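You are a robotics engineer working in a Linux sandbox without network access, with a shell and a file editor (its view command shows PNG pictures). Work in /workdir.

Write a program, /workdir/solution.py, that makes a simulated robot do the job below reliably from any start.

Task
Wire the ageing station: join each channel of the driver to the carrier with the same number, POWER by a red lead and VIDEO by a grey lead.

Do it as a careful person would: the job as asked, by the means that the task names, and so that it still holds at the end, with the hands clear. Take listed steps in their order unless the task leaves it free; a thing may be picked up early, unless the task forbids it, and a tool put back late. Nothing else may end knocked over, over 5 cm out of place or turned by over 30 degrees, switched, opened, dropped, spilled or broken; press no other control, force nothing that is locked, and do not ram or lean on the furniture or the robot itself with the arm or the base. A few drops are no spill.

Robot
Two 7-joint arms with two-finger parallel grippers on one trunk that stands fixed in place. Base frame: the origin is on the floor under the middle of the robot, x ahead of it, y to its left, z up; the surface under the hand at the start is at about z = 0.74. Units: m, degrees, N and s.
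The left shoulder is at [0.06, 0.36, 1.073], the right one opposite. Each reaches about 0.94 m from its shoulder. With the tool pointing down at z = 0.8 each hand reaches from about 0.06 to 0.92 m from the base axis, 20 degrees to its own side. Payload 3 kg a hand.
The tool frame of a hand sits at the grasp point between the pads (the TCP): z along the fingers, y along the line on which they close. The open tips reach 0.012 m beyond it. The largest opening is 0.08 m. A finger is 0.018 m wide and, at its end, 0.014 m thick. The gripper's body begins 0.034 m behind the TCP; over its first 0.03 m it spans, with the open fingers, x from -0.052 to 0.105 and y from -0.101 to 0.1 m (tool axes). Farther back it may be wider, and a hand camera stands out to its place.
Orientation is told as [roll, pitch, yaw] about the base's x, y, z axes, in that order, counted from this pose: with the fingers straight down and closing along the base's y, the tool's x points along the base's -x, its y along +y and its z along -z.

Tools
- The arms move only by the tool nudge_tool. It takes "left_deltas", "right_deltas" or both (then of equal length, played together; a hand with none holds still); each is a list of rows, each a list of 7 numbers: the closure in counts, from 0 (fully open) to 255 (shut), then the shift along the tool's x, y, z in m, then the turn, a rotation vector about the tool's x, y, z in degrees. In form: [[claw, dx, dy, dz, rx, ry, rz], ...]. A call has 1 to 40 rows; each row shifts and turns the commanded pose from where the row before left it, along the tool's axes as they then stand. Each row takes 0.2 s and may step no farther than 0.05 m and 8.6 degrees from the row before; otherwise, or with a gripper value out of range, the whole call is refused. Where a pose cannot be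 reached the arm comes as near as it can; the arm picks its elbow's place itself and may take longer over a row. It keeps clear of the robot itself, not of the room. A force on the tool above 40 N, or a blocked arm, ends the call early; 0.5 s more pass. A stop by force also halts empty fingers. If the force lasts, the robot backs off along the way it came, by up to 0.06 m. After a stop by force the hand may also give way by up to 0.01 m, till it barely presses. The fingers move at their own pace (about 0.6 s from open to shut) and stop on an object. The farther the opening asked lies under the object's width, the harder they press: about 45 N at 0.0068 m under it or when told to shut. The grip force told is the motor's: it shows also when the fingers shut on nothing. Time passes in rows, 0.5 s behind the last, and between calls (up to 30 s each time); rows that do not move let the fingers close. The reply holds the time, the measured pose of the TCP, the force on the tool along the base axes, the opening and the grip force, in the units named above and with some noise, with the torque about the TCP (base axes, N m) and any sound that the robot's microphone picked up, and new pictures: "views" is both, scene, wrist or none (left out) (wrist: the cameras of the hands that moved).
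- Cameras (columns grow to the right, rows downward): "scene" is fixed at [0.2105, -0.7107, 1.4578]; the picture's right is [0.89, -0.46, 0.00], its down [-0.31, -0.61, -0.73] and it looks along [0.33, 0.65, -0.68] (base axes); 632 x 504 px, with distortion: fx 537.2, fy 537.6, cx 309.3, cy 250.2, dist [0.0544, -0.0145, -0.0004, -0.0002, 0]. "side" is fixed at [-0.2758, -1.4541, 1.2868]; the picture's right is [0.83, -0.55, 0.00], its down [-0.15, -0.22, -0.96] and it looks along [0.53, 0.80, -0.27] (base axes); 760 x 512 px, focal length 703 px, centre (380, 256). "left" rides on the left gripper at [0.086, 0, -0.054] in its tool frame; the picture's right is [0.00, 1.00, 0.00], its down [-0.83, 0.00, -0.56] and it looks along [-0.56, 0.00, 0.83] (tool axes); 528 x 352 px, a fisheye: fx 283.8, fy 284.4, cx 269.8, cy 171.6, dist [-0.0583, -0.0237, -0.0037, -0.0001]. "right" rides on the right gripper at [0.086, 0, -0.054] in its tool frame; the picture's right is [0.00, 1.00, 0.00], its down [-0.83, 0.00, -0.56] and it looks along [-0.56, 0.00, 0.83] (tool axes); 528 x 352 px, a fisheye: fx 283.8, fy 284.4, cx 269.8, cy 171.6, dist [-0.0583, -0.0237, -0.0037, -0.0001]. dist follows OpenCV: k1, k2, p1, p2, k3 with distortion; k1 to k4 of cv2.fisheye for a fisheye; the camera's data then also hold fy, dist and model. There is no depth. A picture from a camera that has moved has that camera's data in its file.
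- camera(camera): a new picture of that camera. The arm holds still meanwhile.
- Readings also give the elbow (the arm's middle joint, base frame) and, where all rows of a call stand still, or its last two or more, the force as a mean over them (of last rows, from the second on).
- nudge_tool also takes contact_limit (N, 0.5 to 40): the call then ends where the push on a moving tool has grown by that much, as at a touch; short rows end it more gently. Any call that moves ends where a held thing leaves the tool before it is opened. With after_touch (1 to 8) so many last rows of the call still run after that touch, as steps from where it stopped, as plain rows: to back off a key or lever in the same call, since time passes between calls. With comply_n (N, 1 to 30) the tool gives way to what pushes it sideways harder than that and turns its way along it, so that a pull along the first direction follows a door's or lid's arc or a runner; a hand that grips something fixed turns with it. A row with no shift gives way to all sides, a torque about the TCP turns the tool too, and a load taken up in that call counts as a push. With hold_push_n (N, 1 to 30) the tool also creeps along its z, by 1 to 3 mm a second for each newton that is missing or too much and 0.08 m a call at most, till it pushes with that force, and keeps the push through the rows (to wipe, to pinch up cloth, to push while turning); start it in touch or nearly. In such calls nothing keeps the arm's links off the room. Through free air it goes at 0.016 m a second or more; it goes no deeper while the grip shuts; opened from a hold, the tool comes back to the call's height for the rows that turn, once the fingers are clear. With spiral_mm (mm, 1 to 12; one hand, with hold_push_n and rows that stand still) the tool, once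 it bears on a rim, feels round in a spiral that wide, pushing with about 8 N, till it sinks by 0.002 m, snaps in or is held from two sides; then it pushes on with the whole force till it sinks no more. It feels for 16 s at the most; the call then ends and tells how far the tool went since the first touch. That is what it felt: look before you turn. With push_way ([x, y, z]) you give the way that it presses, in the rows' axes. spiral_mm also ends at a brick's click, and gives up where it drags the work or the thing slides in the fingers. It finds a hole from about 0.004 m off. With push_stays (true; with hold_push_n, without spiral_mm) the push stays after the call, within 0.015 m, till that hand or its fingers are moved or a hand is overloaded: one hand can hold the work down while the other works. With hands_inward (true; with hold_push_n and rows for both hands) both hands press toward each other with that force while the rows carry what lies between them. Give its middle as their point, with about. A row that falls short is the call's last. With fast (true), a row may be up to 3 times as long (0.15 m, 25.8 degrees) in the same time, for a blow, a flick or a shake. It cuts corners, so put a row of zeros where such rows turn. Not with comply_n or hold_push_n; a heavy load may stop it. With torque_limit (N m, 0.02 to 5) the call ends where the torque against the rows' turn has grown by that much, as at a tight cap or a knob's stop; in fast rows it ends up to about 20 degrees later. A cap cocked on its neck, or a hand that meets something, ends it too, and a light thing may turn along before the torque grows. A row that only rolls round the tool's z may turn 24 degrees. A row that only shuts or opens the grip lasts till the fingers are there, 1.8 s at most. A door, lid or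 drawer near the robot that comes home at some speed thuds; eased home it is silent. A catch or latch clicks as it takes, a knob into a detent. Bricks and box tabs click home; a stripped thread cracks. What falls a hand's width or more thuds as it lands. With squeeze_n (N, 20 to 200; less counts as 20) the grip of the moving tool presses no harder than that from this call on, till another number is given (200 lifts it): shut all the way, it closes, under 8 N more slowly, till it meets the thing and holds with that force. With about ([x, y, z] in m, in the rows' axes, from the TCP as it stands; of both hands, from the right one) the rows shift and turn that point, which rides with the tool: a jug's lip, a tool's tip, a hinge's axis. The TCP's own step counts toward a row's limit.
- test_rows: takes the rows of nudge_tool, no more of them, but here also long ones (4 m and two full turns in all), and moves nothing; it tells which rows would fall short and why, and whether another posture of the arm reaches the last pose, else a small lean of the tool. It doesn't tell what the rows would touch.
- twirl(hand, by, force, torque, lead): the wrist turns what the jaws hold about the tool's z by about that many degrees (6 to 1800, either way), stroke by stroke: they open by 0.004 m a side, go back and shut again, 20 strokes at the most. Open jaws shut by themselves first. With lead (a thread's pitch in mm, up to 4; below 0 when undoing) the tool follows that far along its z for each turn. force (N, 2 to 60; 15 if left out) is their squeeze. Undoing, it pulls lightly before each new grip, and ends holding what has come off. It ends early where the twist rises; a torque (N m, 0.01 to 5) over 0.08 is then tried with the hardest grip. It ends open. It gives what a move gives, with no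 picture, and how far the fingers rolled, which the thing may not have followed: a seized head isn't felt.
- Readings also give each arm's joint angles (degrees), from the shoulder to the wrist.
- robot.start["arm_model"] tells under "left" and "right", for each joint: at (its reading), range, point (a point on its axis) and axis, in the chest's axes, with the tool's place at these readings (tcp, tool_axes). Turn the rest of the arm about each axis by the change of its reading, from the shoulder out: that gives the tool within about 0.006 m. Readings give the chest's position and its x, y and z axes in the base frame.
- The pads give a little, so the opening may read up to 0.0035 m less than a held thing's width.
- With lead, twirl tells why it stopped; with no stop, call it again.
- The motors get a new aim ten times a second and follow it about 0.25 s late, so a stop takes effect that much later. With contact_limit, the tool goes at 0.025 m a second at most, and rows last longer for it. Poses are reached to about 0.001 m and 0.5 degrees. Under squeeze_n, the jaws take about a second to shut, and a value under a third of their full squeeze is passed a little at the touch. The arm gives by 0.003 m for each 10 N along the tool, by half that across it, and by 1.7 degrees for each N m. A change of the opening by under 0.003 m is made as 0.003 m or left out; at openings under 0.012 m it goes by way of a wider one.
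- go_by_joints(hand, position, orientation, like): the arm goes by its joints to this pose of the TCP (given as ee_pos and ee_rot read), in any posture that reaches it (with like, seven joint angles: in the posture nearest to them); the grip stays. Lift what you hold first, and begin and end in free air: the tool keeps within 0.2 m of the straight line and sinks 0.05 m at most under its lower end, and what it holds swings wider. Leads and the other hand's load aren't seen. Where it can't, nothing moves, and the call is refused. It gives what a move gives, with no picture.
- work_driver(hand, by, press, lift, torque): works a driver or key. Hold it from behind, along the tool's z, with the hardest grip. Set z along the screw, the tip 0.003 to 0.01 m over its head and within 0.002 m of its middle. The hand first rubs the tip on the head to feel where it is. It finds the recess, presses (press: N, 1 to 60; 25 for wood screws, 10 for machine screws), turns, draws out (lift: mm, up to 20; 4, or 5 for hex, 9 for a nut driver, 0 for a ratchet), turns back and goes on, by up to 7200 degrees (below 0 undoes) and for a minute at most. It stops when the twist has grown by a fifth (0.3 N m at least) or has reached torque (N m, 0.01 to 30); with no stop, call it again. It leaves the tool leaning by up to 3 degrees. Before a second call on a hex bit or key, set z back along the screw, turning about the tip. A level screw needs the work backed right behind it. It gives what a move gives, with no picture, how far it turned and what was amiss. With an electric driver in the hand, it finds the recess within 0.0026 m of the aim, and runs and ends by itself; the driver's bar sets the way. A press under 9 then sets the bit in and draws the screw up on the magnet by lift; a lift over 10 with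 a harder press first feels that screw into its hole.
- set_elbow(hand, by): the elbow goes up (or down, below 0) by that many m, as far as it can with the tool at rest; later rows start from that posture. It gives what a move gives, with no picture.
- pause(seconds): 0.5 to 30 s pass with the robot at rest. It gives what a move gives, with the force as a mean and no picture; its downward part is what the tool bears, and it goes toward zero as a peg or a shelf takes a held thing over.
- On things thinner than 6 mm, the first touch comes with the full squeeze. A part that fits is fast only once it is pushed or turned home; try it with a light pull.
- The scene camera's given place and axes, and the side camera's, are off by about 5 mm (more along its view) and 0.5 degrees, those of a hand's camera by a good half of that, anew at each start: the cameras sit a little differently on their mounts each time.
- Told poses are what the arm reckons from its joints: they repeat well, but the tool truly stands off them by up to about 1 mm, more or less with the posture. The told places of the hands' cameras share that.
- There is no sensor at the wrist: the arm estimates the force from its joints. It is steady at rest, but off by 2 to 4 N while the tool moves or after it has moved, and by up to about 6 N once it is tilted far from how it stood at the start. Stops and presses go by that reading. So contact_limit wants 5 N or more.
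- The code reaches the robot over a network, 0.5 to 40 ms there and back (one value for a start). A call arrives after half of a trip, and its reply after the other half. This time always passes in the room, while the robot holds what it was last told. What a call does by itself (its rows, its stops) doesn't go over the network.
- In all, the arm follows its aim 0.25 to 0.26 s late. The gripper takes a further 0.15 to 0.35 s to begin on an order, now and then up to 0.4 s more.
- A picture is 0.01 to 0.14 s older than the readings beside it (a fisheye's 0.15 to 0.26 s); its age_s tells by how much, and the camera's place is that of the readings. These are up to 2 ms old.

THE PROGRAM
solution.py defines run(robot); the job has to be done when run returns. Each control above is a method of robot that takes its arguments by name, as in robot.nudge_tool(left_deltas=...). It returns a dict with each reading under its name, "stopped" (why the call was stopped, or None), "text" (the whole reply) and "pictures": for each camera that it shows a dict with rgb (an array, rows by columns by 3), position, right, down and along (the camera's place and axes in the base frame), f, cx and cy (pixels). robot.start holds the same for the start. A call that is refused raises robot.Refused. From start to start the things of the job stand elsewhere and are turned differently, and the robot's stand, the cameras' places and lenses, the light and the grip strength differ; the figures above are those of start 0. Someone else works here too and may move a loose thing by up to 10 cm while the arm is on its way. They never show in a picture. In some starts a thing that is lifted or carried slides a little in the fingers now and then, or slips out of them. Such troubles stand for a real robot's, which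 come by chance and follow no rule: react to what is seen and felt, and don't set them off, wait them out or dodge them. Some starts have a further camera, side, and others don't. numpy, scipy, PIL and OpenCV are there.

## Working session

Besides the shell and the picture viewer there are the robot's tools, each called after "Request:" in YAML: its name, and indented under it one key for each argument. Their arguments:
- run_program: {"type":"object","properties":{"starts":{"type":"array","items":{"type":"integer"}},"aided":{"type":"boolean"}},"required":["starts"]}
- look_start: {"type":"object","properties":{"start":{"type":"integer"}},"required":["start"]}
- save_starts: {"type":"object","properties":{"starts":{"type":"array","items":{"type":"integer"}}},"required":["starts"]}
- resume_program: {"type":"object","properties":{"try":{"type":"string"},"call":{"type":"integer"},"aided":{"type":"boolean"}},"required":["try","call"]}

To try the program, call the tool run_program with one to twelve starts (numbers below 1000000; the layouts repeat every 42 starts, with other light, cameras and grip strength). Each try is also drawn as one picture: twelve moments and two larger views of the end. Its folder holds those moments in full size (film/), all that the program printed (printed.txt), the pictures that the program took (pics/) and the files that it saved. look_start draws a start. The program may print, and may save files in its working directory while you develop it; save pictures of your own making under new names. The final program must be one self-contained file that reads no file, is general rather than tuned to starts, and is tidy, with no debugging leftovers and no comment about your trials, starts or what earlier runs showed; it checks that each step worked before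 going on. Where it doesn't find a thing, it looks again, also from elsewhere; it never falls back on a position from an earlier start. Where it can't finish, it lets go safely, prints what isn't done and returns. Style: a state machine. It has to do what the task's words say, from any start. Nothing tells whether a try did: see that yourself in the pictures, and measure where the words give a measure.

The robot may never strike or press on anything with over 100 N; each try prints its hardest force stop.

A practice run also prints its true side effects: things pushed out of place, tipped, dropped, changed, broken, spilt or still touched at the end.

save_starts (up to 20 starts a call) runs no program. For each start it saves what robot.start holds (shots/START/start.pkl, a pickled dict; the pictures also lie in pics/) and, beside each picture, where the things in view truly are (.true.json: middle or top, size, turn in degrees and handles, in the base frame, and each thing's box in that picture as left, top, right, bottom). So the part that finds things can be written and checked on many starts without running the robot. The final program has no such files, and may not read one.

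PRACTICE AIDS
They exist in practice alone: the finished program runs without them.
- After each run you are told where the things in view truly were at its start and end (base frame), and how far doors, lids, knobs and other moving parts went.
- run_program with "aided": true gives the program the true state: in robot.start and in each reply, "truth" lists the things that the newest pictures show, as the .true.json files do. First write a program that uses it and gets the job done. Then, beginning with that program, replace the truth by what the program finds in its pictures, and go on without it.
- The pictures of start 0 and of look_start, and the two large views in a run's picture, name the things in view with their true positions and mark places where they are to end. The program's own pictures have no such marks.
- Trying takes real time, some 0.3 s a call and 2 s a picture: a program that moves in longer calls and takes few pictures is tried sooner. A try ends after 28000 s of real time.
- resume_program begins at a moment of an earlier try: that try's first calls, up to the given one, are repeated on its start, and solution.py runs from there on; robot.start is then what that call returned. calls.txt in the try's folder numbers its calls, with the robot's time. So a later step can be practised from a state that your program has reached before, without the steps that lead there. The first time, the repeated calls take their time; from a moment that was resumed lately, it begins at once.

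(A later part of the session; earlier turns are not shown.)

```bash
cd /workdir; cat src/d_rig.py src/e_survey.py src/f_cord.py
```

```text
# ---------------------------------------------------------------- finding the boxes

def top_pattern(x, y):
    """Where the tops of the boxes are red (POWER labels) and where they are blue."""
    red, blue = np.zeros(x.shape, bool), np.zeros(x.shape, bool)
    for socket in SOCKETS:
        if socket.colour == RED:
            red |= (abs(x - 0.009) < 0.005) & (abs(y - socket.y) < 0.014)
    for centre in CHANNEL_Y:
        blue |= (abs(x - 0.032) < 0.014) & (abs(y - centre) < 0.027) & (abs(y - centre) > 0.006)
    for centre in CARRIER_Y:
        top = (abs(x - 0.026) < 0.026) & (abs(y - centre) < CARRIER_HALF_WIDTH)
        blue |= top & ~((abs(x - 0.032) < 0.014) & (abs(y - centre) < 0.02)) & ~red
    return np.dstack([red, 0.6 * blue]).astype(np.float32)


def locate_rig(views):
    """The rig's pose in the frame of these views, and how well its pattern fits (up to 1)."""
    cell = 0.002
    xs, ys = np.arange(0.4, 1.05, cell), np.arange(-0.75, 0.75, cell)
    points = grid(xs, ys, [BOX_HEIGHT])
    total, weight = 0, 1e-6
    for view in views:
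        smooth = cv2.GaussianBlur(view.rgb, (0, 0), 0.8)
        blueness = smooth[..., 2] / (smooth[..., 1] + 4)
        layers = np.dstack([ramp(view.warmth, 0.06, 0.25), 0.6 * ramp(blueness, 1.05, 1.2),
                            np.ones_like(blueness)])
        nearness = np.linalg.norm(points - view.position, axis=-1, keepdims=True) ** -4
        seen = view.sample(layers, points) * nearness
        total, weight = total + seen[..., :2], weight + seen[..., 2:]
    top = (total / weight).astype(np.float32)
    offsets = grid(np.arange(-45, 46) * cell, np.arange(-190, 191) * cell, [0])
    best = (0, None)
    for yaw in np.arange(-8, 8.1, 0.5):
        local = apply(pose(yaw=-yaw), offsets)
        pattern = cv2.GaussianBlur(top_pattern(local[..., 0], local[..., 1]), (0, 0), 1)
        fit = cv2.matchTemplate(top, pattern, cv2.TM_CCOEFF_NORMED)
        _, score, _, (column, row) = cv2.minMaxLoc(fit)
        if score > best[0]:
            best = (score, pose((xs[row + 45], ys[column + 190], 0), yaw))
    return best[1], best[0]


HOLE_CELL = 0.0002


@functools.lru_cache(maxsize=2)
def hole_pattern(colour):
    reach = 32 if colour == RED else 46
    z, y = np.mgrid[-34:35, -reach:reach + 1] * HOLE_CELL
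    hole = np.hypot(y, z) < 0.0035 if colour == RED else (abs(y) < 0.007) & (abs(z) < 0.0048)
    return cv2.GaussianBlur(1 - hole.astype(np.float32), (0, 0), 1.5)


def find_hole(view, colour, expected, search):
    """Where the socket's dark opening shows on the plane of the front, or None."""
    pattern = hole_pattern(colour)
    margin = round(search / HOLE_CELL)
    up, across = ((np.arange(n + 2 * margin) - n // 2 - margin) * HOLE_CELL for n in pattern.shape)
    points = expected + grid([0], across, up).swapaxes(0, 1)
    sight = expected - view.position
    if sight[0] < 0.55 * np.linalg.norm(sight) or not view.shows(points):
        return None
    fit = cv2.matchTemplate(view.sample(view.rgb, points).mean(-1), pattern, cv2.TM_CCOEFF_NORMED)
    row, column = np.unravel_index(fit.argmax(), fit.shape)
    if fit.max() < 0.72 or not (0 < row < 2 * margin and 0 < column < 2 * margin):
        return None
    peak = [index - margin + (a - c) / (2 * (a - 2 * b + c) - 1e-9) for index, (a, b, c) in
            ((column, fit[row, column - 1:column + 2]), (row, fit[row - 1:row + 2, column]))]
    return expected + np.array([0, *peak]) * HOLE_CELL


def calibrate(hand, views):
    """Fit the camera's mount, the rig frame and the carriers' places to the sockets in the views.
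    Tells how many sockets agree with the fit."""
    first_frame = hand.frame
    spread = np.array([0.003] * 3 + [0.3] * 3 + [0.01] * 3 + [2.0] + [0.0015] * 8)

    def adopt(values):
        values = values * spread
        hand.mount = pose(values[:3], *values[3:6])
        hand.frame = first_frame @ pose(values[6:9], values[9])
        hand.carrier_offsets[:, :2] = values[10:].reshape(4, 2)
        for view in views:
            view.place(hand.frame, hand.mount)

    def errors(values):
        adopt(values)
        misses = [view.project(hand.socket_position(socket)) - pixel for view, socket, pixel in seen]
        return np.concatenate([*misses, 0.4 * values])

    values = np.zeros(len(spread))
    for search in (0.014, 0.004):
        adopt(values)
        holes = [(view, socket, find_hole(view, socket.colour, hand.socket_position(socket), search))
                 for view in views for socket in SOCKETS]
        seen = [(view, socket, view.project(hole)) for view, socket, hole in holes if hole is not None]
        values = optimize.least_squares(errors, values, loss="soft_l1", f_scale=0.7).x
    misses = errors(values)[:2 * len(seen)].reshape(-1, 2)
    return int((np.linalg.norm(misses, axis=1) < 1.5).sum())



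# ---------------------------------------------------------------- finding plugs and cords

SEEMS_HIGHER = {RED: 0.0008, GREY: 0.0017}
GOOD_MATCH = 0.35


def miss_distance(origins, rays, centre, half):
    """How far each ray passes from a box; below 0 where it goes through. Coordinates come first."""
    one, two = [1, 2, 0], [2, 0, 1]
    offset = origins - np.reshape(centre, (3, 1))
    moment = offset[one] * rays[two] - offset[two] * rays[one]
    width = abs(rays[one]) * half[two, None] + abs(rays[two]) * half[one, None]
    return ((abs(moment) - width) / np.sqrt(1.0001 - rays ** 2)).max(0)


@dataclass(eq=False)
class Plug:
    colour: str
    pose: np.ndarray
    match: float = 0.0
    trust: float = 2.0
    socket: Socket = None
    cord: tuple = None

    @classmethod
    def seated_in(cls, socket):
        return cls(socket.colour, pose((SEATED_X, socket.y, SOCKET_HEIGHT)), socket=socket)

    def settled(self):
        """The same plug, flat on the bench if it is seen to be nearly so. The shade under a plug
        makes it seem a little higher than it is."""
        _, pitch, _ = angles(self.pose)
        height = BODY_HALF[self.colour][2]
        z = self.position[2] - SEEMS_HIGHER[self.colour]
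        flat = z < height + 0.002 and abs(pitch + 1.5) < 5
        place = (*self.position[:2], height if flat else z)
        return Plug(self.colour, pose(place, self.heading, 0 if flat else pitch + 1.5), self.match)

    @property
    def position(self):
        return self.pose[:3, 3]

    @property
    def heading(self):
        return np.degrees(np.arctan2(self.pose[1, 0], self.pose[0, 0]))

    @property
    def top(self):
        return apply(self.pose, corners(-BODY_HALF[self.colour], BODY_HALF[self.colour]))[:, 2].max()

    @property
    def parts(self):
        """Middle and half size of the body, the boot, the root of the cord and the tip."""
        body, tip = BODY_HALF[self.colour], TIP_HALF[self.colour]
        return [((0, 0, 0), body), ((-0.019, 0, 0), np.array([0.005, 0.003, 0.003])),
                ((-0.028, 0, 0), np.array([0.004, 0.0017, 0.0017])), ((body[0] + tip[0], 0, 0), tip)]

    def is_among(self, plugs, tolerance=0.007):
        return any(plug.colour == self.colour and np.linalg.norm(plug.position - self.position) < tolerance
                   for plug in plugs)

    def overlaps(self, other):
        along, across, _ = abs(apply(np.linalg.inv(self.pose), other.position))
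        return other.colour == self.colour and along < 0.022 and across < 0.009

    def misses(self, origins, rays):
        """For each part, how far each ray passes from it."""
        axes = self.pose[:3, :3].T
        local = axes @ np.atleast_2d(origins - self.position).T, axes @ rays.T
        return np.array([miss_distance(*local, *part) for part in self.parts])

    def pixels(self, view, margin):
        """The flat indices of the pixels that look at the plug or within a margin of it."""
        rays, sight = view.rays.reshape(-1, 3), self.position - view.position
        near = np.flatnonzero(rays @ np.float32(sight) > np.sqrt(max(sight @ sight - 0.038 ** 2, 0)))
        return near[self.misses(view.position, rays[near]).min(0) < margin]


@functools.lru_cache(maxsize=None)
def body_pattern(colour, heading):
    """Weights that sum to 1 over a plug's body and to -0.6 over a ring around it."""
    steps = np.arange(-22, 23) * CELL
    local = abs(apply(pose(yaw=-heading), grid(steps, steps, [0]))[..., :2])
    outside = (local - BODY_HALF[colour][:2]).max(-1)
    body, ring = ramp(outside, 0.0005, -0.0005), ramp(abs(outside - 0.003), 0.0025, 0.0015)
    return np.float32(body / body.sum() - 0.6 * ring / ring.sum())


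def occupancy(views, points, explained=()):
    """How surely each point lies in something red, and in something grey: two views must show that
    colour there and none the bench. What is explained by the given plugs counts only a little. High
    up, where little can hide a thing, the other colour counts against it."""
    pictures = [np.dstack([view.layers[..., :3], view.layers[..., 1::-1]]) for view in views]
    for (view, picture), plug in itertools.product(zip(views, pictures), explained):
        picture.reshape(-1, 5)[plug.pixels(view, 0.002), COLOURS.index(plug.colour)] *= 0.3

    def judge(batch):
        shown, room = np.zeros((len(batch), 2)), np.ones((len(batch), 1))
        height = ramp(batch[:, 2:], 0.012, 0.02)
        for view, picture in zip(views, pictures):
            left = np.flatnonzero(room > 0.01)
            if len(left):
                sample = view.sample(picture, batch[left])
                shown[left] += sample[:, :2] - 0.4 * sample[:, 3:] * height[left]
                room[left] = np.minimum(room[left], 1 - sample[:, 2:3])
        return np.float32(np.clip(np.minimum(shown - 1, room), 0, 1))

    batches = np.array_split(points.reshape(-1, 3), points.size // 100000 + 1)
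    return np.concatenate([judge(batch) for batch in batches]).reshape(*points.shape[:-1], 2)


def fit_plug(views, guess, others=()):
    """The plug whose outline best explains all the views, starting from a guess."""
    own = COLOURS.index(guess.colour)
    rows = []
    for view in views:
        near = guess.pixels(view, 0.006)
        layers, rays = view.layers.reshape(-1, 4)[near], view.rays.reshape(-1, 3)[near]
        other = cv2.dilate(view.layers[..., 1 - own], disc(2)).ravel()[near]
        pixel = np.linalg.norm(guess.position - view.position) / view.focal[0]
        table = np.column_stack([np.tile([*view.position, pixel], (len(near), 1)), rays, layers[:, own]])
        usable = (layers[:, 3] > 0) & (other < 0.4)
        for plug in others:
            usable &= (plug.misses(view.position, rays).min(0) > 0.001) | (layers[:, own] < 0.5)
        rows.append(table[usable])
    table = np.vstack(rows)
    origins, pixel, rays, seen = table[:, :3], table[:, 3], table[:, 4:7], table[:, 7]
    spread = np.array([0.004, 0.004, 0.003, 10, 6, 5, 0.3])

    def outline(values):
        *shift, yaw, pitch, roll, swell = values * spread
        plug = Plug(guess.colour, guess.pose @ pose(shift, yaw, pitch, roll))
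        cover = ramp(plug.misses(origins, rays) / pixel - swell, 1.2, -1.2)
        plastic, metal = cover[:3].max(0), cover[3] * (guess.colour == GREY)
        return plug, np.clip(seen, np.maximum(plastic, metal / 2), np.maximum(plastic, metal)), cover[0]

    def errors(values):
        return np.append(outline(values)[1] - seen, values)

    plug, model, body = outline(optimize.least_squares(errors, 0 * spread, max_nfev=12, ftol=1e-3).x)
    lacking, extra = np.maximum(model - seen, 0).sum(), np.maximum(seen - model, 0).sum()
    plug.match = (body.sum() - 2 * lacking - 0.3 * extra) / (body.sum() + 20)
    plug.match -= 0.06 * trace_cord(views, plug, 0.03, 30)[1][0]
    return plug


def fit_any_way(views, guess, others):
    """The best fit either way round. If none is good, the plug may hang on its cord or lean on one."""
    fits = []
    for pitch, rise in ((0, 0), (30, 0.004), (-30, 0.004)):
        starts = [shifted(guess.pose @ pose(yaw=flip, pitch=pitch), (0, 0, rise)) for flip in (0, 180)]
        fits += [fit_plug(views, Plug(guess.colour, start), others) for start in starts]
        if max(fit.match for fit in fits) > GOOD_MATCH:
            break
    return max(fits, key=lambda fit: fit.match)


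def shares(views, plug):
    """The shares of the plug's outline in which the views show its own colour and the bench."""
    *colours, bench, telling = sum(view.layers.reshape(-1, 4)[plug.pixels(view, 0)].sum(0)
                                   for view in views)
    return colours[COLOURS.index(plug.colour)] / (telling + 1), bench / (telling + 1)


def guess_plugs(colour, solid, points):
    """Rough poses of the plugs in a grid of occupancy. Each round erases what it has found, so that
    the next one sees the plugs that touch those."""
    columns = np.minimum(solid[..., :-2], solid[..., 2:])
    footprint = columns.max(-1)
    headings = np.arange(0, 180, 10)
    guesses = []
    for _ in range(3):
        fits = np.array([cv2.filter2D(footprint, -1, body_pattern(colour, heading))
                         for heading in headings])
        best = fits.max(0)
        for row, column in np.argwhere((best > 0.45) & (best == cv2.dilate(best, disc(20)))):
            if footprint[row, column] < 0.3:
                continue
            filled = columns[row, column]
            place = points[row, column, 1 + np.argmax(filled >= 0.8 * filled.max())]
            guesses.append(Plug(colour, pose(place, headings[fits[:, row, column].argmax()])))
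            local = apply(np.linalg.inv(guesses[-1].pose), points[:, :, 0])
            footprint[np.all(abs(local[..., :2]) < BODY_HALF[colour][:2] + (0.006, 0.001), -1)] = 0
    return guesses


def find_plugs(views, low, high, expected=()):
    """The loose plugs between two values of y. Those that are expected are also found half hidden."""
    axes = (-0.32, 0.14, CELL), (low - 0.03, high + 0.03, CELL), (0.003, 0.025, 0.003)
    points = grid(*(np.float32(np.arange(*axis)) for axis in axes))
    solid = occupancy(views, points)
    plugs = [plug for plug in expected if low < plug.position[1] < high and shares(views, plug)[1] < 0.28]
    plugs += [guess for index, colour in enumerate(COLOURS)
              for guess in guess_plugs(colour, solid[..., index], points)
              if not any(plug.overlaps(guess) for plug in plugs)]
    for index, guess in enumerate(plugs):
        plugs[index] = fit_any_way(views, guess, neighbours(guess, plugs))
    for _ in range(2):
        plugs = [plug for plug in plugs if plug.match > 0.25]
        for index, plug in enumerate(plugs):
            if neighbours(plug, plugs):
                plugs[index] = fit_plug(views, plug, neighbours(plug, plugs))
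    return [plug for plug in plugs if plug.match > GOOD_MATCH and low < plug.position[1] < high]


def track_plugs(views, low, high, known, seated):
    """The loose plugs after a new look at those between two values of y. If there seem to be more
    than the job has, the most doubtful ones are left out."""
    found = find_plugs(views, low, high, known)
    for plug in found:
        plug.cord = trace_cord(views, plug)
        plug.trust = plug.match + shares(views, plug)[0] + 0.4 * plug.is_among(known, 0.01)

    def is_unchecked(plug):
        outside = max(low - plug.position[1], plug.position[1] - high)
        return outside > 0.08 or outside > -0.03 and shares(views, plug)[1] < 0.5

    unseen = [plug for plug in known if is_unchecked(plug) and not plug.is_among(found, 0.02)]
    ranked = sorted(found + unseen, key=lambda plug: -plug.trust)
    vacant = collections.Counter(socket.colour for socket in SOCKETS if socket not in seated)
    return [plug for colour in COLOURS
            for plug in [plug for plug in ranked if plug.colour == colour][:vacant[colour]]]


def follow_plug(view, plug):
    """Where a plug that may have slid a little on the bench lies now, from one close view, or None."""
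    fits = [fit_plug([view], Plug(plug.colour, plug.pose @ pose((0, aside, 0))))
            for aside in span(-0.018, 0.018, 0.006)]
    best = max(fits, key=lambda fit: fit.match)
    if best.match <= 0.2:
        return None
    sight = best.position - view.position
    place = best.position + sight * (plug.position[2] - best.position[2]) / sight[2]
    return Plug(plug.colour, pose(place, best.heading, *angles(plug.pose)[1:]))


def gap_at(views, socket):
    """How far the plug in this socket seems to stand out, or None if the socket is empty."""
    near = sorted(views, key=lambda view: abs(view.position[1] - socket.y))[:5]
    plug = fit_plug(near, Plug.seated_in(socket))
    off_axis = np.linalg.norm(plug.position[1:] - (socket.y, SOCKET_HEIGHT + SEEMS_HIGHER[GREY]))
    return SEATED_X - plug.position[0] if plug.match > -0.8 and off_axis < 0.006 else None


def neighbours(plug, plugs):
    return [other for other in plugs if other is not plug and other.colour == plug.colour
            and np.linalg.norm(other.position - plug.position) < 0.038]


CORD_STEP = 0.005


def cord_misfit(views, colour, points):
    """0 where all views put a cord of this colour, 1 where one of them denies it."""
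    samples = [view.sample(view.soft_layers, points) for view in views]
    red, grey, bench, telling = np.moveaxis(samples, -1, 0)
    own = (red if colour == RED else grey).sum(0)
    doubt = 0.45 * ramp(own, 2, 0) + 0.55 * ramp(own - 0.4 * telling.sum(0), 0, -1)
    return np.maximum(bench.max(0), doubt)


def trace_cord(views, plug, length=CORD_LENGTH / 2, beam=400):
    """The likeliest courses of a plug's cord: their points and their costs, from the best on."""
    turns = np.radians(grid([-22, -13, -6, 0, 6, 13, 22], [-9, 0, 9]).reshape(-1, 2))
    paths = apply(plug.pose, [[(-BOOT_END, 0, 0)]])
    courses = np.array([[np.radians(plug.heading + 180), np.arcsin(-plug.pose[2, 0])]])
    costs = np.zeros(1)
    for _ in range(round(length / CORD_STEP)):
        parents = np.repeat(np.arange(len(costs)), len(turns))
        courses = (courses[:, None] + turns).reshape(-1, 2)
        costs = (costs[:, None] + (turns ** 2) @ (2.0, 4.0)).ravel()
        yaw, climb = courses.T
        way = np.column_stack([np.cos(yaw) * np.cos(climb), np.sin(yaw) * np.cos(climb), np.sin(climb)])
        ends = paths[parents, -1] + CORD_STEP * way
        landed = ends[:, 2] < CORD_RADIUS
        ends[landed, 2], courses[landed, 1] = CORD_RADIUS, 0
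        costs += cord_misfit(views, plug.colour, ends) + 3 * ends[:, 2]
        order = np.argsort(costs)
        cells = np.round(np.column_stack([ends / (0.003, 0.003, 0.004), courses / (0.17, 0.3)]))
        kept = order[np.sort(np.unique(cells[order] @ 300.0 ** np.arange(5), return_index=True)[1])[:beam]]
        paths = np.concatenate([paths[parents[kept]], ends[kept, None]], axis=1)
        courses, costs = courses[kept], costs[kept]
    return paths, costs


def join_cost(first, second):
    """How badly two traced halves make one cord; near 0 if they do."""
    (paths_a, costs_a), (paths_b, costs_b) = first, second
    ways_a, ways_b = ((paths[:, -1] - paths[:, -2]) / CORD_STEP for paths in (paths_a, paths_b))
    gap = paths_b[None, :, -1] - paths_a[:, None, -1]
    along = np.sum(gap * ways_a[:, None], -1)
    across = np.linalg.norm(gap - along[..., None] * ways_a[:, None], axis=-1)
    bend = np.linalg.norm(ways_a[:, None] + ways_b, axis=-1)
    detour = (costs_a - costs_a[0])[:, None] + costs_b - costs_b[0]
    return np.min(detour + across / 0.004 + abs(along) / 0.008 + 2 * bend)


def pair_up(ends, cost):
    """The cheapest way to join these ends two by two: its cost, and the pairs."""
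    if len(ends) < 2:
        return 15.0 * len(ends), []
    first, *rest = ends
    total, pairs = pair_up(rest, cost)
    best = total + 15.0, pairs
    for other in rest:
        if cost(first, other) < 30:
            total, pairs = pair_up([end for end in rest if end is not other], cost)
            if total + cost(first, other) < best[0]:
                best = total + cost(first, other), [(first, other), *pairs]
    return best
```

```bash
cd /workdir; cat src/g_grasp.py
```

```text
# ---------------------------------------------------------------- planning a grasp

class Relief:
    """What stands in the way around a plug, as three maps of heights: the rigid things, the leads
    when they are pressed down, and the cords that hang in the air."""

    CELL = 0.002

    def __init__(self, views, target, others, seated):
        self.corner = np.array([-0.34, target.position[1] - 0.17])
        self.sweep_height = target.settled().top + 0.0025
        xs, ys = (start + self.CELL * np.arange(n) for start, n in zip(self.corner, (260, 170)))
        self.ground = grid(xs, ys, [0])
        self.rigid, self.low, self.raised = np.zeros((3, len(xs), len(ys)))
        self.anchored = {socket: trace_cord(views, Plug.seated_in(socket), beam=100)[0][0]
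                         for socket in seated if abs(socket.y - target.position[1]) < 0.16}
        self.add_cords(views, target, others)
        self.add_cords_above(target)
        for low, high in BOXES:
            inside = np.all((self.ground + 0.003 > low) & (self.ground - 0.003 < high), -1)
            self.rigid[inside] = np.maximum(self.rigid[inside], high[2] + 0.001)
        for plug in [*map(Plug.settled, others), *map(Plug.seated_in, seated)]:
            heights = self.rigid if plug.socket else self.low
            for centre, half in plug.parts:
                inside = self.under(plug, centre, half)
                heights[inside] = np.maximum(heights[inside], apply(plug.pose, centre)[2] + half[2])

    def add_cords(self, views, target, others):
        """Enter what the views show, but for the plug's own cord. A cord shows as an upright run of
        voxels, and lies at the middle of it."""
        levels = np.arange(-0.012, 0.067, 0.003)
        voxels = self.ground[:, :, None] + np.outer(levels, (0, 0, 1))
        solid = occupancy(views, voxels, [target, *others]) > 0.5
        upright = np.pad(np.ones((1, 1, 3, 1)), ((1, 1), (1, 1), (0, 0), (1, 1)))
        own = ndimage.zoom(target.cord[0][0], (4, 1), order=1)
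        for row, column, run, colour in ndimage.find_objects(ndimage.label(solid, upright)[0]):
            place = self.ground[row.start, column.start] + (0, 0, levels[run].mean())
            is_own = (COLOURS[colour.start] == target.colour
                      and np.linalg.norm((own - place) * (1, 1, 0.4), axis=1).min() < 0.004)
            if levels[run][-1] > 0.001 and not is_own:
                self.low[row, column] = 2 * CORD_RADIUS
                if place[2] > 0.007:
                    self.raised[row, column] = np.maximum(self.raised[row, column], place[2])

    def add_cords_above(self, target):
        """A cord above the plug hardly stands out from it, so there it is followed from its socket."""
        traced = np.zeros_like(self.raised)
        for path in self.anchored.values():
            cells = self.cells(path)[:, ::-1].tolist()
            for start, end, height in zip(cells, cells[1:], path[1:, 2]):
                cv2.line(traced, start, end, height * (height > 0.007), 2)
        for part in target.parts:
            inside = self.under(target, *part)
            self.low[inside], self.raised[inside] = 0, traced[inside]

    def under(self, plug, centre, half):
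        local = apply(np.linalg.inv(plug.pose), self.ground + (0, 0, plug.position[2]))
        return np.all(abs(local - centre)[..., :2] < half[:2] + 0.001, -1)

    def cells(self, points):
        return np.rint((points[..., :2] - self.corner) / self.CELL).astype(int)

    def read(self, layer, points):
        rows, columns = np.moveaxis(np.clip(self.cells(points), 0, np.subtract(layer.shape, 1)), -1, 0)
        return layer[rows, columns]

    def blocked(self, points):
        """Whether any of the points lies in something rigid."""
        return np.any(self.read(self.rigid, points) > points[..., 2], -1)

    def clutter(self, points):
        """A cost of about 1 for each point that lies well inside a lead."""
        return ramp(self.read(self.low, points) - points[..., 2], -0.0005, 0.0035).sum(-1)

    def overhead(self, points):
        """How many of the points have a cord hanging above them."""
        return (self.read(self.raised, points) > 0).sum(-1)

    def crowding(self, spots, heading):
        """The cost of a plug lying at each of these spots, to be gripped there later."""
        def around(length, width, z):
            area = grid(span(-length, length, 0.003), span(-width, width, 0.003), [z])
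            return spots[:, None] * (1, 1, 0) + apply(pose(yaw=heading), area.reshape(-1, 3))

        near_edge = (spots[:, 0] < -0.24) | (abs(spots[:, 1]) > max(CARRIER_Y) + 0.09)
        return (0.3 * self.clutter(around(0.015, 0.027, 0.0045))
                + 0.25 * self.overhead(around(0.015, 0.015, 0))
                + 0.05 * self.overhead(around(0.024, 0.027, 0))
                + 10 * self.blocked(around(0.027, 0.039, 0.03)) + 20 * near_edge)


@functools.lru_cache(maxsize=None)
def underside(opening, width):
    """Points under the gripper, and on the way of its fingertips as they close on this width."""
    tips = grid(span(-FINGER_HALF_WIDTH, FINGER_HALF_WIDTH, 0.003),
                span(width / 2 + 0.003, opening / 2 + FINGER_THICKNESS, 0.002), [FINGER_REACH])
    rest = [grid(span(low[0], high[0], 0.008), span(low[1], high[1], 0.006), [high[2]])
            for low, high in [*gripper_boxes(opening)[2:], CAMERA_BOX]]
    return np.vstack([points.reshape(-1, 3) for points in (tips, tips * (1, -1, 1), *rest)])


@dataclass
class Grasp:
    tool: np.ndarray
    entry: np.ndarray
    opening: float
    leeway: float
    brushes: bool
    cost: float

    @property
    def pinches(self):
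        return self.opening > 0.005


def options(**choices):
    """All combinations of the choices, each a {value: cost}, from the cheapest on."""
    combinations = itertools.product(*(choice.items() for choice in choices.values()))
    priced = [(sum(cost for _, cost in chosen), [value for value, _ in chosen]) for chosen in combinations]
    return sorted(priced, key=lambda option: option[0])


def both_ways(costs):
    return {sign * value: cost for value, cost in costs.items() for sign in (1, -1)}


PLUG_GRASPS = options(lift={0.002: 0, 0.0035: 0.3, 0.005: 0.8, 0.0065: 2},
                      along={-0.002: 0, -0.006: 0.6, 0.0: 0.4, -0.009: 2},
                      aside=both_ways({0: 0, 0.0025: 0.6}), gap={0.005: 0, 0.0025: 0.5},
                      yaw=both_ways({0: 0, 8: 0.8, 16: 2.2}),
                      pitch={0: 0, -7: 0.5, -14: 1.1, -21: 2, 8: 1},
                      roll=both_ways({0: 0, 3: 0.8, 6: 2}))
CORD_GRASPS = options(lift={0.0005: 0, 0.002: 1.2}, along={0: 0},
                      aside=both_ways({0: 0, 0.002: 0.5}), gap={0.006: 0, 0.004: 0.7},
                      yaw=both_ways({0: 0, 20: 0.8, 40: 2}), pitch={0: 0, -8: 0.8, -15: 1.5}, roll={0: 0})
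PRESSES = options(lift={0: 0}, along={0: 0}, aside={0: 0}, gap={0.002: 0},
                  yaw={0: 0}, pitch={0: 0, -8: 1, -15: 2}, roll={0: 0})
TOP_PLACES = options(along=both_ways({0: 5, 0.009: 6.5}), aside=both_ways({0: 0, 0.008: 1.5}),
                     yaw=both_ways({0: 0, 25: 0.3, 50: 0.6, 75: 1}))
SWEEPS = np.arange(-0.045, 0.046, 0.003)
STRIP = grid(span(-0.012, 0.012, 0.002), span(-0.08, 0.08, 0.002), [FINGER_REACH]).reshape(-1, 3)
STRIP_POINTS_PER_CORD = 30


def plan_entry(relief, tool, opening, side):
    """Where to come down so that no hanging cord gets between the fingers, where it would catch on
    the pads, and the cost of that. From there the hand goes sideways, pushing such cords away."""
    inner, outer = opening / 2, opening / 2 + FINGER_THICKNESS + 0.002

    def meeting(offsets):
        return np.interp(offsets, [inner + 0.002, inner + 0.009, outer - 0.003, outer], [18, 2.5, 2, 0])

    heights = relief.read(relief.raised, apply(tool, STRIP))
    offsets, high = STRIP[heights > 0, 1], heights[heights > 0] > relief.sweep_height + 0.002
    at_entry = offsets - SWEEPS[:, None]
    pushed = np.maximum(outer - np.sign(at_entry) * offsets, 0)
    sweeping = meeting(abs(at_entry)) + 2.5 * (pushed / 0.026) ** 2
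    cords = np.where(high, sweeping, meeting(abs(offsets) + 0.005))
    points = apply(tool, underside(opening, opening))
    rise = max(relief.sweep_height - points[:, 2].min(), 0.004)
    shifts = SWEEPS[:, None] * tool[:3, 1] * (1, 1, 0) + (0, 0, rise)
    costs = cords.sum(1) / STRIP_POINTS_PER_CORD + 20 * abs(SWEEPS) + 0.7 * (shifts[:, 1] * side < -0.001)
    blocked = relief.blocked(points + shifts[:, None]) | (relief.clutter(points + shifts[:, None]) > 1)
    middle = len(SWEEPS) // 2
    for outward in (np.s_[middle:], np.s_[middle::-1]):
        costs[outward][np.logical_or.accumulate(blocked[outward])] = np.inf
    return shifted(tool, shifts[costs.argmin()]), costs.min()


def plan_grasp(relief, place, half, grasps, reachable, limit, side=0):
    """The cheapest of these grasps of a thing with this pose and these half sizes, or None. It
    prefers to come in from the given side."""
    bottom = pose(place[:3, 3] - (0, 0, half[2]), angles(place)[0])
    best = None
    for cost, (lift, along, aside, gap, yaw, pitch, roll) in grasps:
        if cost >= limit:
            break
        if abs(aside) > gap - 0.002:
            continue
        slant = np.radians(abs(yaw))
        opening = round(2 * (half[1] / np.cos(slant) + FINGER_HALF_WIDTH * np.tan(slant) + gap), 3)
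        tool = bottom @ tool_pose((along, aside, lift), yaw, pitch, roll) @ pose((0, 0, -FINGER_REACH))
        points = apply(tool, underside(opening, 2 * half[1]))
        cost += relief.clutter(points)
        if cost >= limit or relief.blocked(points + (0, 0, 0.0005)):
            continue
        entry, entry_cost = plan_entry(relief, tool, opening, side)
        if cost + entry_cost < limit and reachable(tool):
            limit = cost + entry_cost
            best = Grasp(tool, entry, opening, max(half[2] + 0.001 - lift, 0.0015), entry_cost > 0.5, limit)
    return best


def as_held(tool, plug):
    """The plug's pose in the tool frame. The pads centre it and square it, but in roll only partly."""
    local = np.linalg.inv(tool @ FINGERS_DOWN) @ plug.pose
    pitch, roll = np.degrees(np.arctan2((-local[2, 0], local[2, 1]), (local[0, 0], local[1, 1])))
    return FINGERS_DOWN @ pose(local[:3, 3] * (1, 0, 1), pitch=pitch, roll=0.6 * roll)


def plan_plug_grasp(relief, hand, plug, socket, limit):
    """A grasp with which the hand can also bring the plug home."""
    def reachable(tool):
        home = Plug.seated_in(socket).pose @ np.linalg.inv(as_held(tool, plug))
        tips = apply(home, grid([-FINGER_HALF_WIDTH, FINGER_HALF_WIDTH], [0], [0, FINGER_REACH]))
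        return (min(hand.spare_reach(tool), hand.spare_reach(home)) > 0 and tips[..., 0].max() < -0.003
                and -30 < angles(home @ FINGERS_DOWN)[1] < 15)

    side = np.sign(socket.y - plug.position[1])
    return plan_grasp(relief, plug.pose, BODY_HALF[plug.colour], PLUG_GRASPS, reachable, limit, side)


def is_covered(relief, plug):
    """Whether a cord crosses the front of the plug."""
    front = grid(span(0, 0.026, 0.002), span(-0.012, 0.012, 0.002), [0])
    return relief.overhead(apply(plug.pose, front.reshape(-1, 3))) > 4


# ---------------------------------------------------------------- planning to move a plug

def nearness(place, points, far, near):
    return ramp(np.linalg.norm(np.reshape(points, (-1, 3))[:, :2] - place[:2], axis=1), far, near)


def cord_places(relief, plug, anchor):
    """Where to pinch the plug's own cord: low, apart from the wired cords and not far from the plug."""
    wired = [cord for socket, cord in relief.anchored.items() if socket != anchor]
    path = plug.cord[0][0]
    for index in range(1, len(path) - 1, 2):
        way, (x, y, z) = path[index - 1] - path[index + 1], path[index]
        crossed = nearness(path[index], wired, 0.013, 0.006).max(initial=0)
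        cost = 0.2 * index + 500 * max(z - 0.01, 0) + 18 * crossed
        if z < 0.016:
            yield (cost, pose((x, y, CORD_RADIUS), np.degrees(np.arctan2(way[1], way[0]))),
                   np.full(3, CORD_RADIUS), CORD_GRASPS)


def top_places(plug):
    """Where to set the closed fingers on top of the plug."""
    for cost, (along, aside, yaw) in TOP_PLACES:
        top = apply(plug.settled().pose, (along, aside, BODY_HALF[plug.colour][2]))
        yield cost, pose(top, yaw), np.zeros(3), PRESSES


def plan_hold(relief, hand, places, tried):
    """The cheapest grasp at any of these places, or None. Places that were tried cost more."""
    best = None
    for extra, place, half, grasps in places:
        extra += 6 * nearness(place[:3, 3], tried, 0.025, 0.01).sum()
        grasp = plan_grasp(relief, place, half, grasps, lambda tool: hand.spare_reach(tool) > 0,
                           (best.cost if best else 35) - extra)
        if grasp:
            best = replace(grasp, cost=grasp.cost + extra)
    return best


def plan_shift(relief, plug, grasp, socket, anchor):
    """The cheapest shift of the hand that brings the plug to a freer place, and if it is far from
    its socket, nearer to that; and its cost. The cord's other end may be anchored in a socket."""
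    grip = grasp.tool[:3, 3]
    if grasp.pinches:
        tether = (grip - plug.position) * (1, 1, 0)
        back, widest = np.degrees(np.arctan2(tether[1], tether[0])), 75
    else:
        tether, back, widest = np.zeros(3), plug.heading + 180, 135
    lengths, turns = grid([0.03, 0.045, 0.06, 0.08], span(-widest, widest, 15)).reshape(-1, 2).T
    shifts = lengths[:, None] * [pose(yaw=back + turn)[:3, 0] for turn in turns]
    towed = tether + shifts
    trailing = np.linalg.norm(tether) / np.linalg.norm(towed, axis=1, keepdims=True)
    spots = plug.position + towed * (1 - trailing)
    tracks = (apply(shifted(grasp.tool, (0, 0, 0.004)), underside(0.004, 0.004))
              + shifts[:, None, None] * span(0.2, 1, 0.2)[:, None, None])
    costs = (relief.crowding(spots, plug.heading) + 0.02 * relief.overhead(tracks).sum(1)
             + 20 * relief.blocked(tracks).any(1) + 50 * lengths + 0.02 * abs(turns)
             + 100 * np.maximum(abs(spots[:, 1] - socket.y) - 0.15, 0))
    if anchor:
        used = CORD_STEP * np.linalg.norm(plug.cord[0][0] - grip, axis=1).argmin()
        needed = np.linalg.norm(grip + shifts - (SEATED_X - BOOT_END, anchor.y, SOCKET_HEIGHT), axis=1)
        costs += 2000 * np.maximum(used + needed + 0.015 - CORD_LENGTH, 0)
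    return shifts[costs.argmin()], costs.min()


def plan_pull(relief, hand, plug, socket, anchor, tried):
    """A grasp of the cord or a press on the plug, whichever frees it better, and the shift after it."""
    grasps = [plan_hold(relief, hand, places, tried)
              for places in (cord_places(relief, plug, anchor), top_places(plug))]
    plans = [(grasp, *plan_shift(relief, plug, grasp, socket, anchor)) for grasp in grasps if grasp]
    return min(plans, key=lambda plan: plan[0].cost + plan[2], default=(None, None))[:2]


# ---------------------------------------------------------------- planning the order

def loop_of(link):
    """Where the cord will hang, about, once this link is wired."""
    half_span = abs(link.y - link.mate.y) / 2
    depth = np.sqrt((CORD_LENGTH / 2.15) ** 2 - half_span ** 2)
    across = np.linspace(-1, 1, 61)
    return np.column_stack([SEATED_X - BOOT_END - depth * (1 - across ** 2),
                            (link.y + link.mate.y) / 2 + half_span * across])


def burial(x, y, link):
    """The cost of this link's cord and plugs being in the way of a loose plug at this place."""
    distance = np.linalg.norm(loop_of(link) - (x, y), axis=1).min()
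    beside = min(abs(y - socket.y) for socket in (link, link.mate))
    return 10 * ramp(distance, 0.04, 0.008) ** 2 + 3 * ramp(x, -0.07, -0.05) * ramp(beside, 0.055, 0.04)


def pick_places(lead, plug, socket):
    """Where the lead's plugs will be picked up if this one goes first: it drags the other along."""
    x, y, _ = lead[lead[0] is plug].position
    return plug.position[:2], (min(x, -0.02), np.clip(y, socket.y - 0.26, socket.y + 0.26))


def resting(plug, lead):
    """The cost of moving this lead while the plug's cord lies on top of it, close to the plug."""
    gaps = plug.cord[0][0][:, None] - np.vstack([end.cord[0][0] for end in lead])
    on_top = np.any((np.linalg.norm(gaps[..., :2], axis=-1) < 0.004) & (gaps[..., 2] > 0.002), axis=1)
    return 6 * np.max(on_top * ramp(np.arange(len(on_top)) * CORD_STEP, 0.1, 0.04))


def handiness(hand, plug, socket):
    """The hand's spare reach for this move. A plug that it can't bring home it can still draw nearer."""
    at_plug, at_socket = (hand.spare_reach(tool_pose(place))
                          for place in (plug.position, (0, socket.y, SOCKET_HEIGHT)))
    return min(at_plug, max(at_socket, -0.08))


def first_move(lead, link, hands):
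    """The cost of wiring the link with this lead, the plug to begin with and its socket. The left
    plug goes to the left socket, so that the cord isn't twisted. The first move must not drag the
    other plug far, nor hang the cord above it."""
    leftward = sum(plug.pose[:3, 1] for plug in lead) + (0, 0.5, 0)
    plugs = sorted(lead, key=lambda plug: plug.position @ leftward)
    moves = list(zip(plugs, sorted((link, link.mate), key=lambda socket: socket.y)))
    spare = [max(handiness(hand, *move) for hand in hands) for move in moves]
    stretch = np.interp(spare, [-0.08, -0.06, -0.015], [50, 5, 0]).sum()
    ways = []
    for side, (plug, socket), (partner, mate) in ((1, *moves), (-1, *moves[::-1])):
        first = np.linalg.norm(plug.position[:2] - (-0.04, socket.y))
        second = np.linalg.norm(partner.position[:2] - (-0.04, mate.y))
        crossing = ramp(side * (socket.y - partner.position[1]), -0.07, -0.01) ** 2
        swinging = ramp(first, 0.12, 0.25) * ramp(partner.position[0], -0.12, -0.07)
        cost = (first / 0.25) ** 5 + 5 * (first ** 2 + second ** 2) + 10 * crossing + 2 * swinging
        ways.append((cost + stretch, plug, socket))
    return min(ways, key=lambda way: way[0])


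def squeeze(link, wired):
    """The cost of working next to seated plugs, mostly of working between two."""
    return (0, 0.2, 3)[sum(abs(other.y - link.y) < 0.035 for other in wired)]


def plan_order(leads, wired, hands):
    """For each lead and link that could come next, the cost of finishing the job that way."""
    move = {(lead, link): first_move(lead, link, hands)
            for lead in leads for link in LINKS if link.colour == lead[0].colour}
    places = {(lead, link): pick_places(lead, *move[lead, link][1:]) for lead, link in move}
    buried = {(lead, link, other): sum(burial(*place, other) for place in places[lead, link])
              for lead, link in move for other in LINKS}
    dragged = {(upper, lower): sum(resting(plug, lower) for plug in upper)
               for upper, lower in itertools.permutations(leads, 2)}

    def outlook(leads, wired):
        return {(lead, link): move[lead, link][0] + squeeze(link, wired)
                + sum(dragged[other, lead] for other in leads - {lead})
                + sum(buried[lead, link, other] for other in wired) + rest(leads - {lead}, wired | {link})
                for lead, link in move if lead in leads and link not in wired}

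    @functools.lru_cache(maxsize=None)
    def rest(leads, wired):
        return min(outlook(leads, wired).values(), default=0)

    return outlook(frozenset(leads), frozenset(wired))
```

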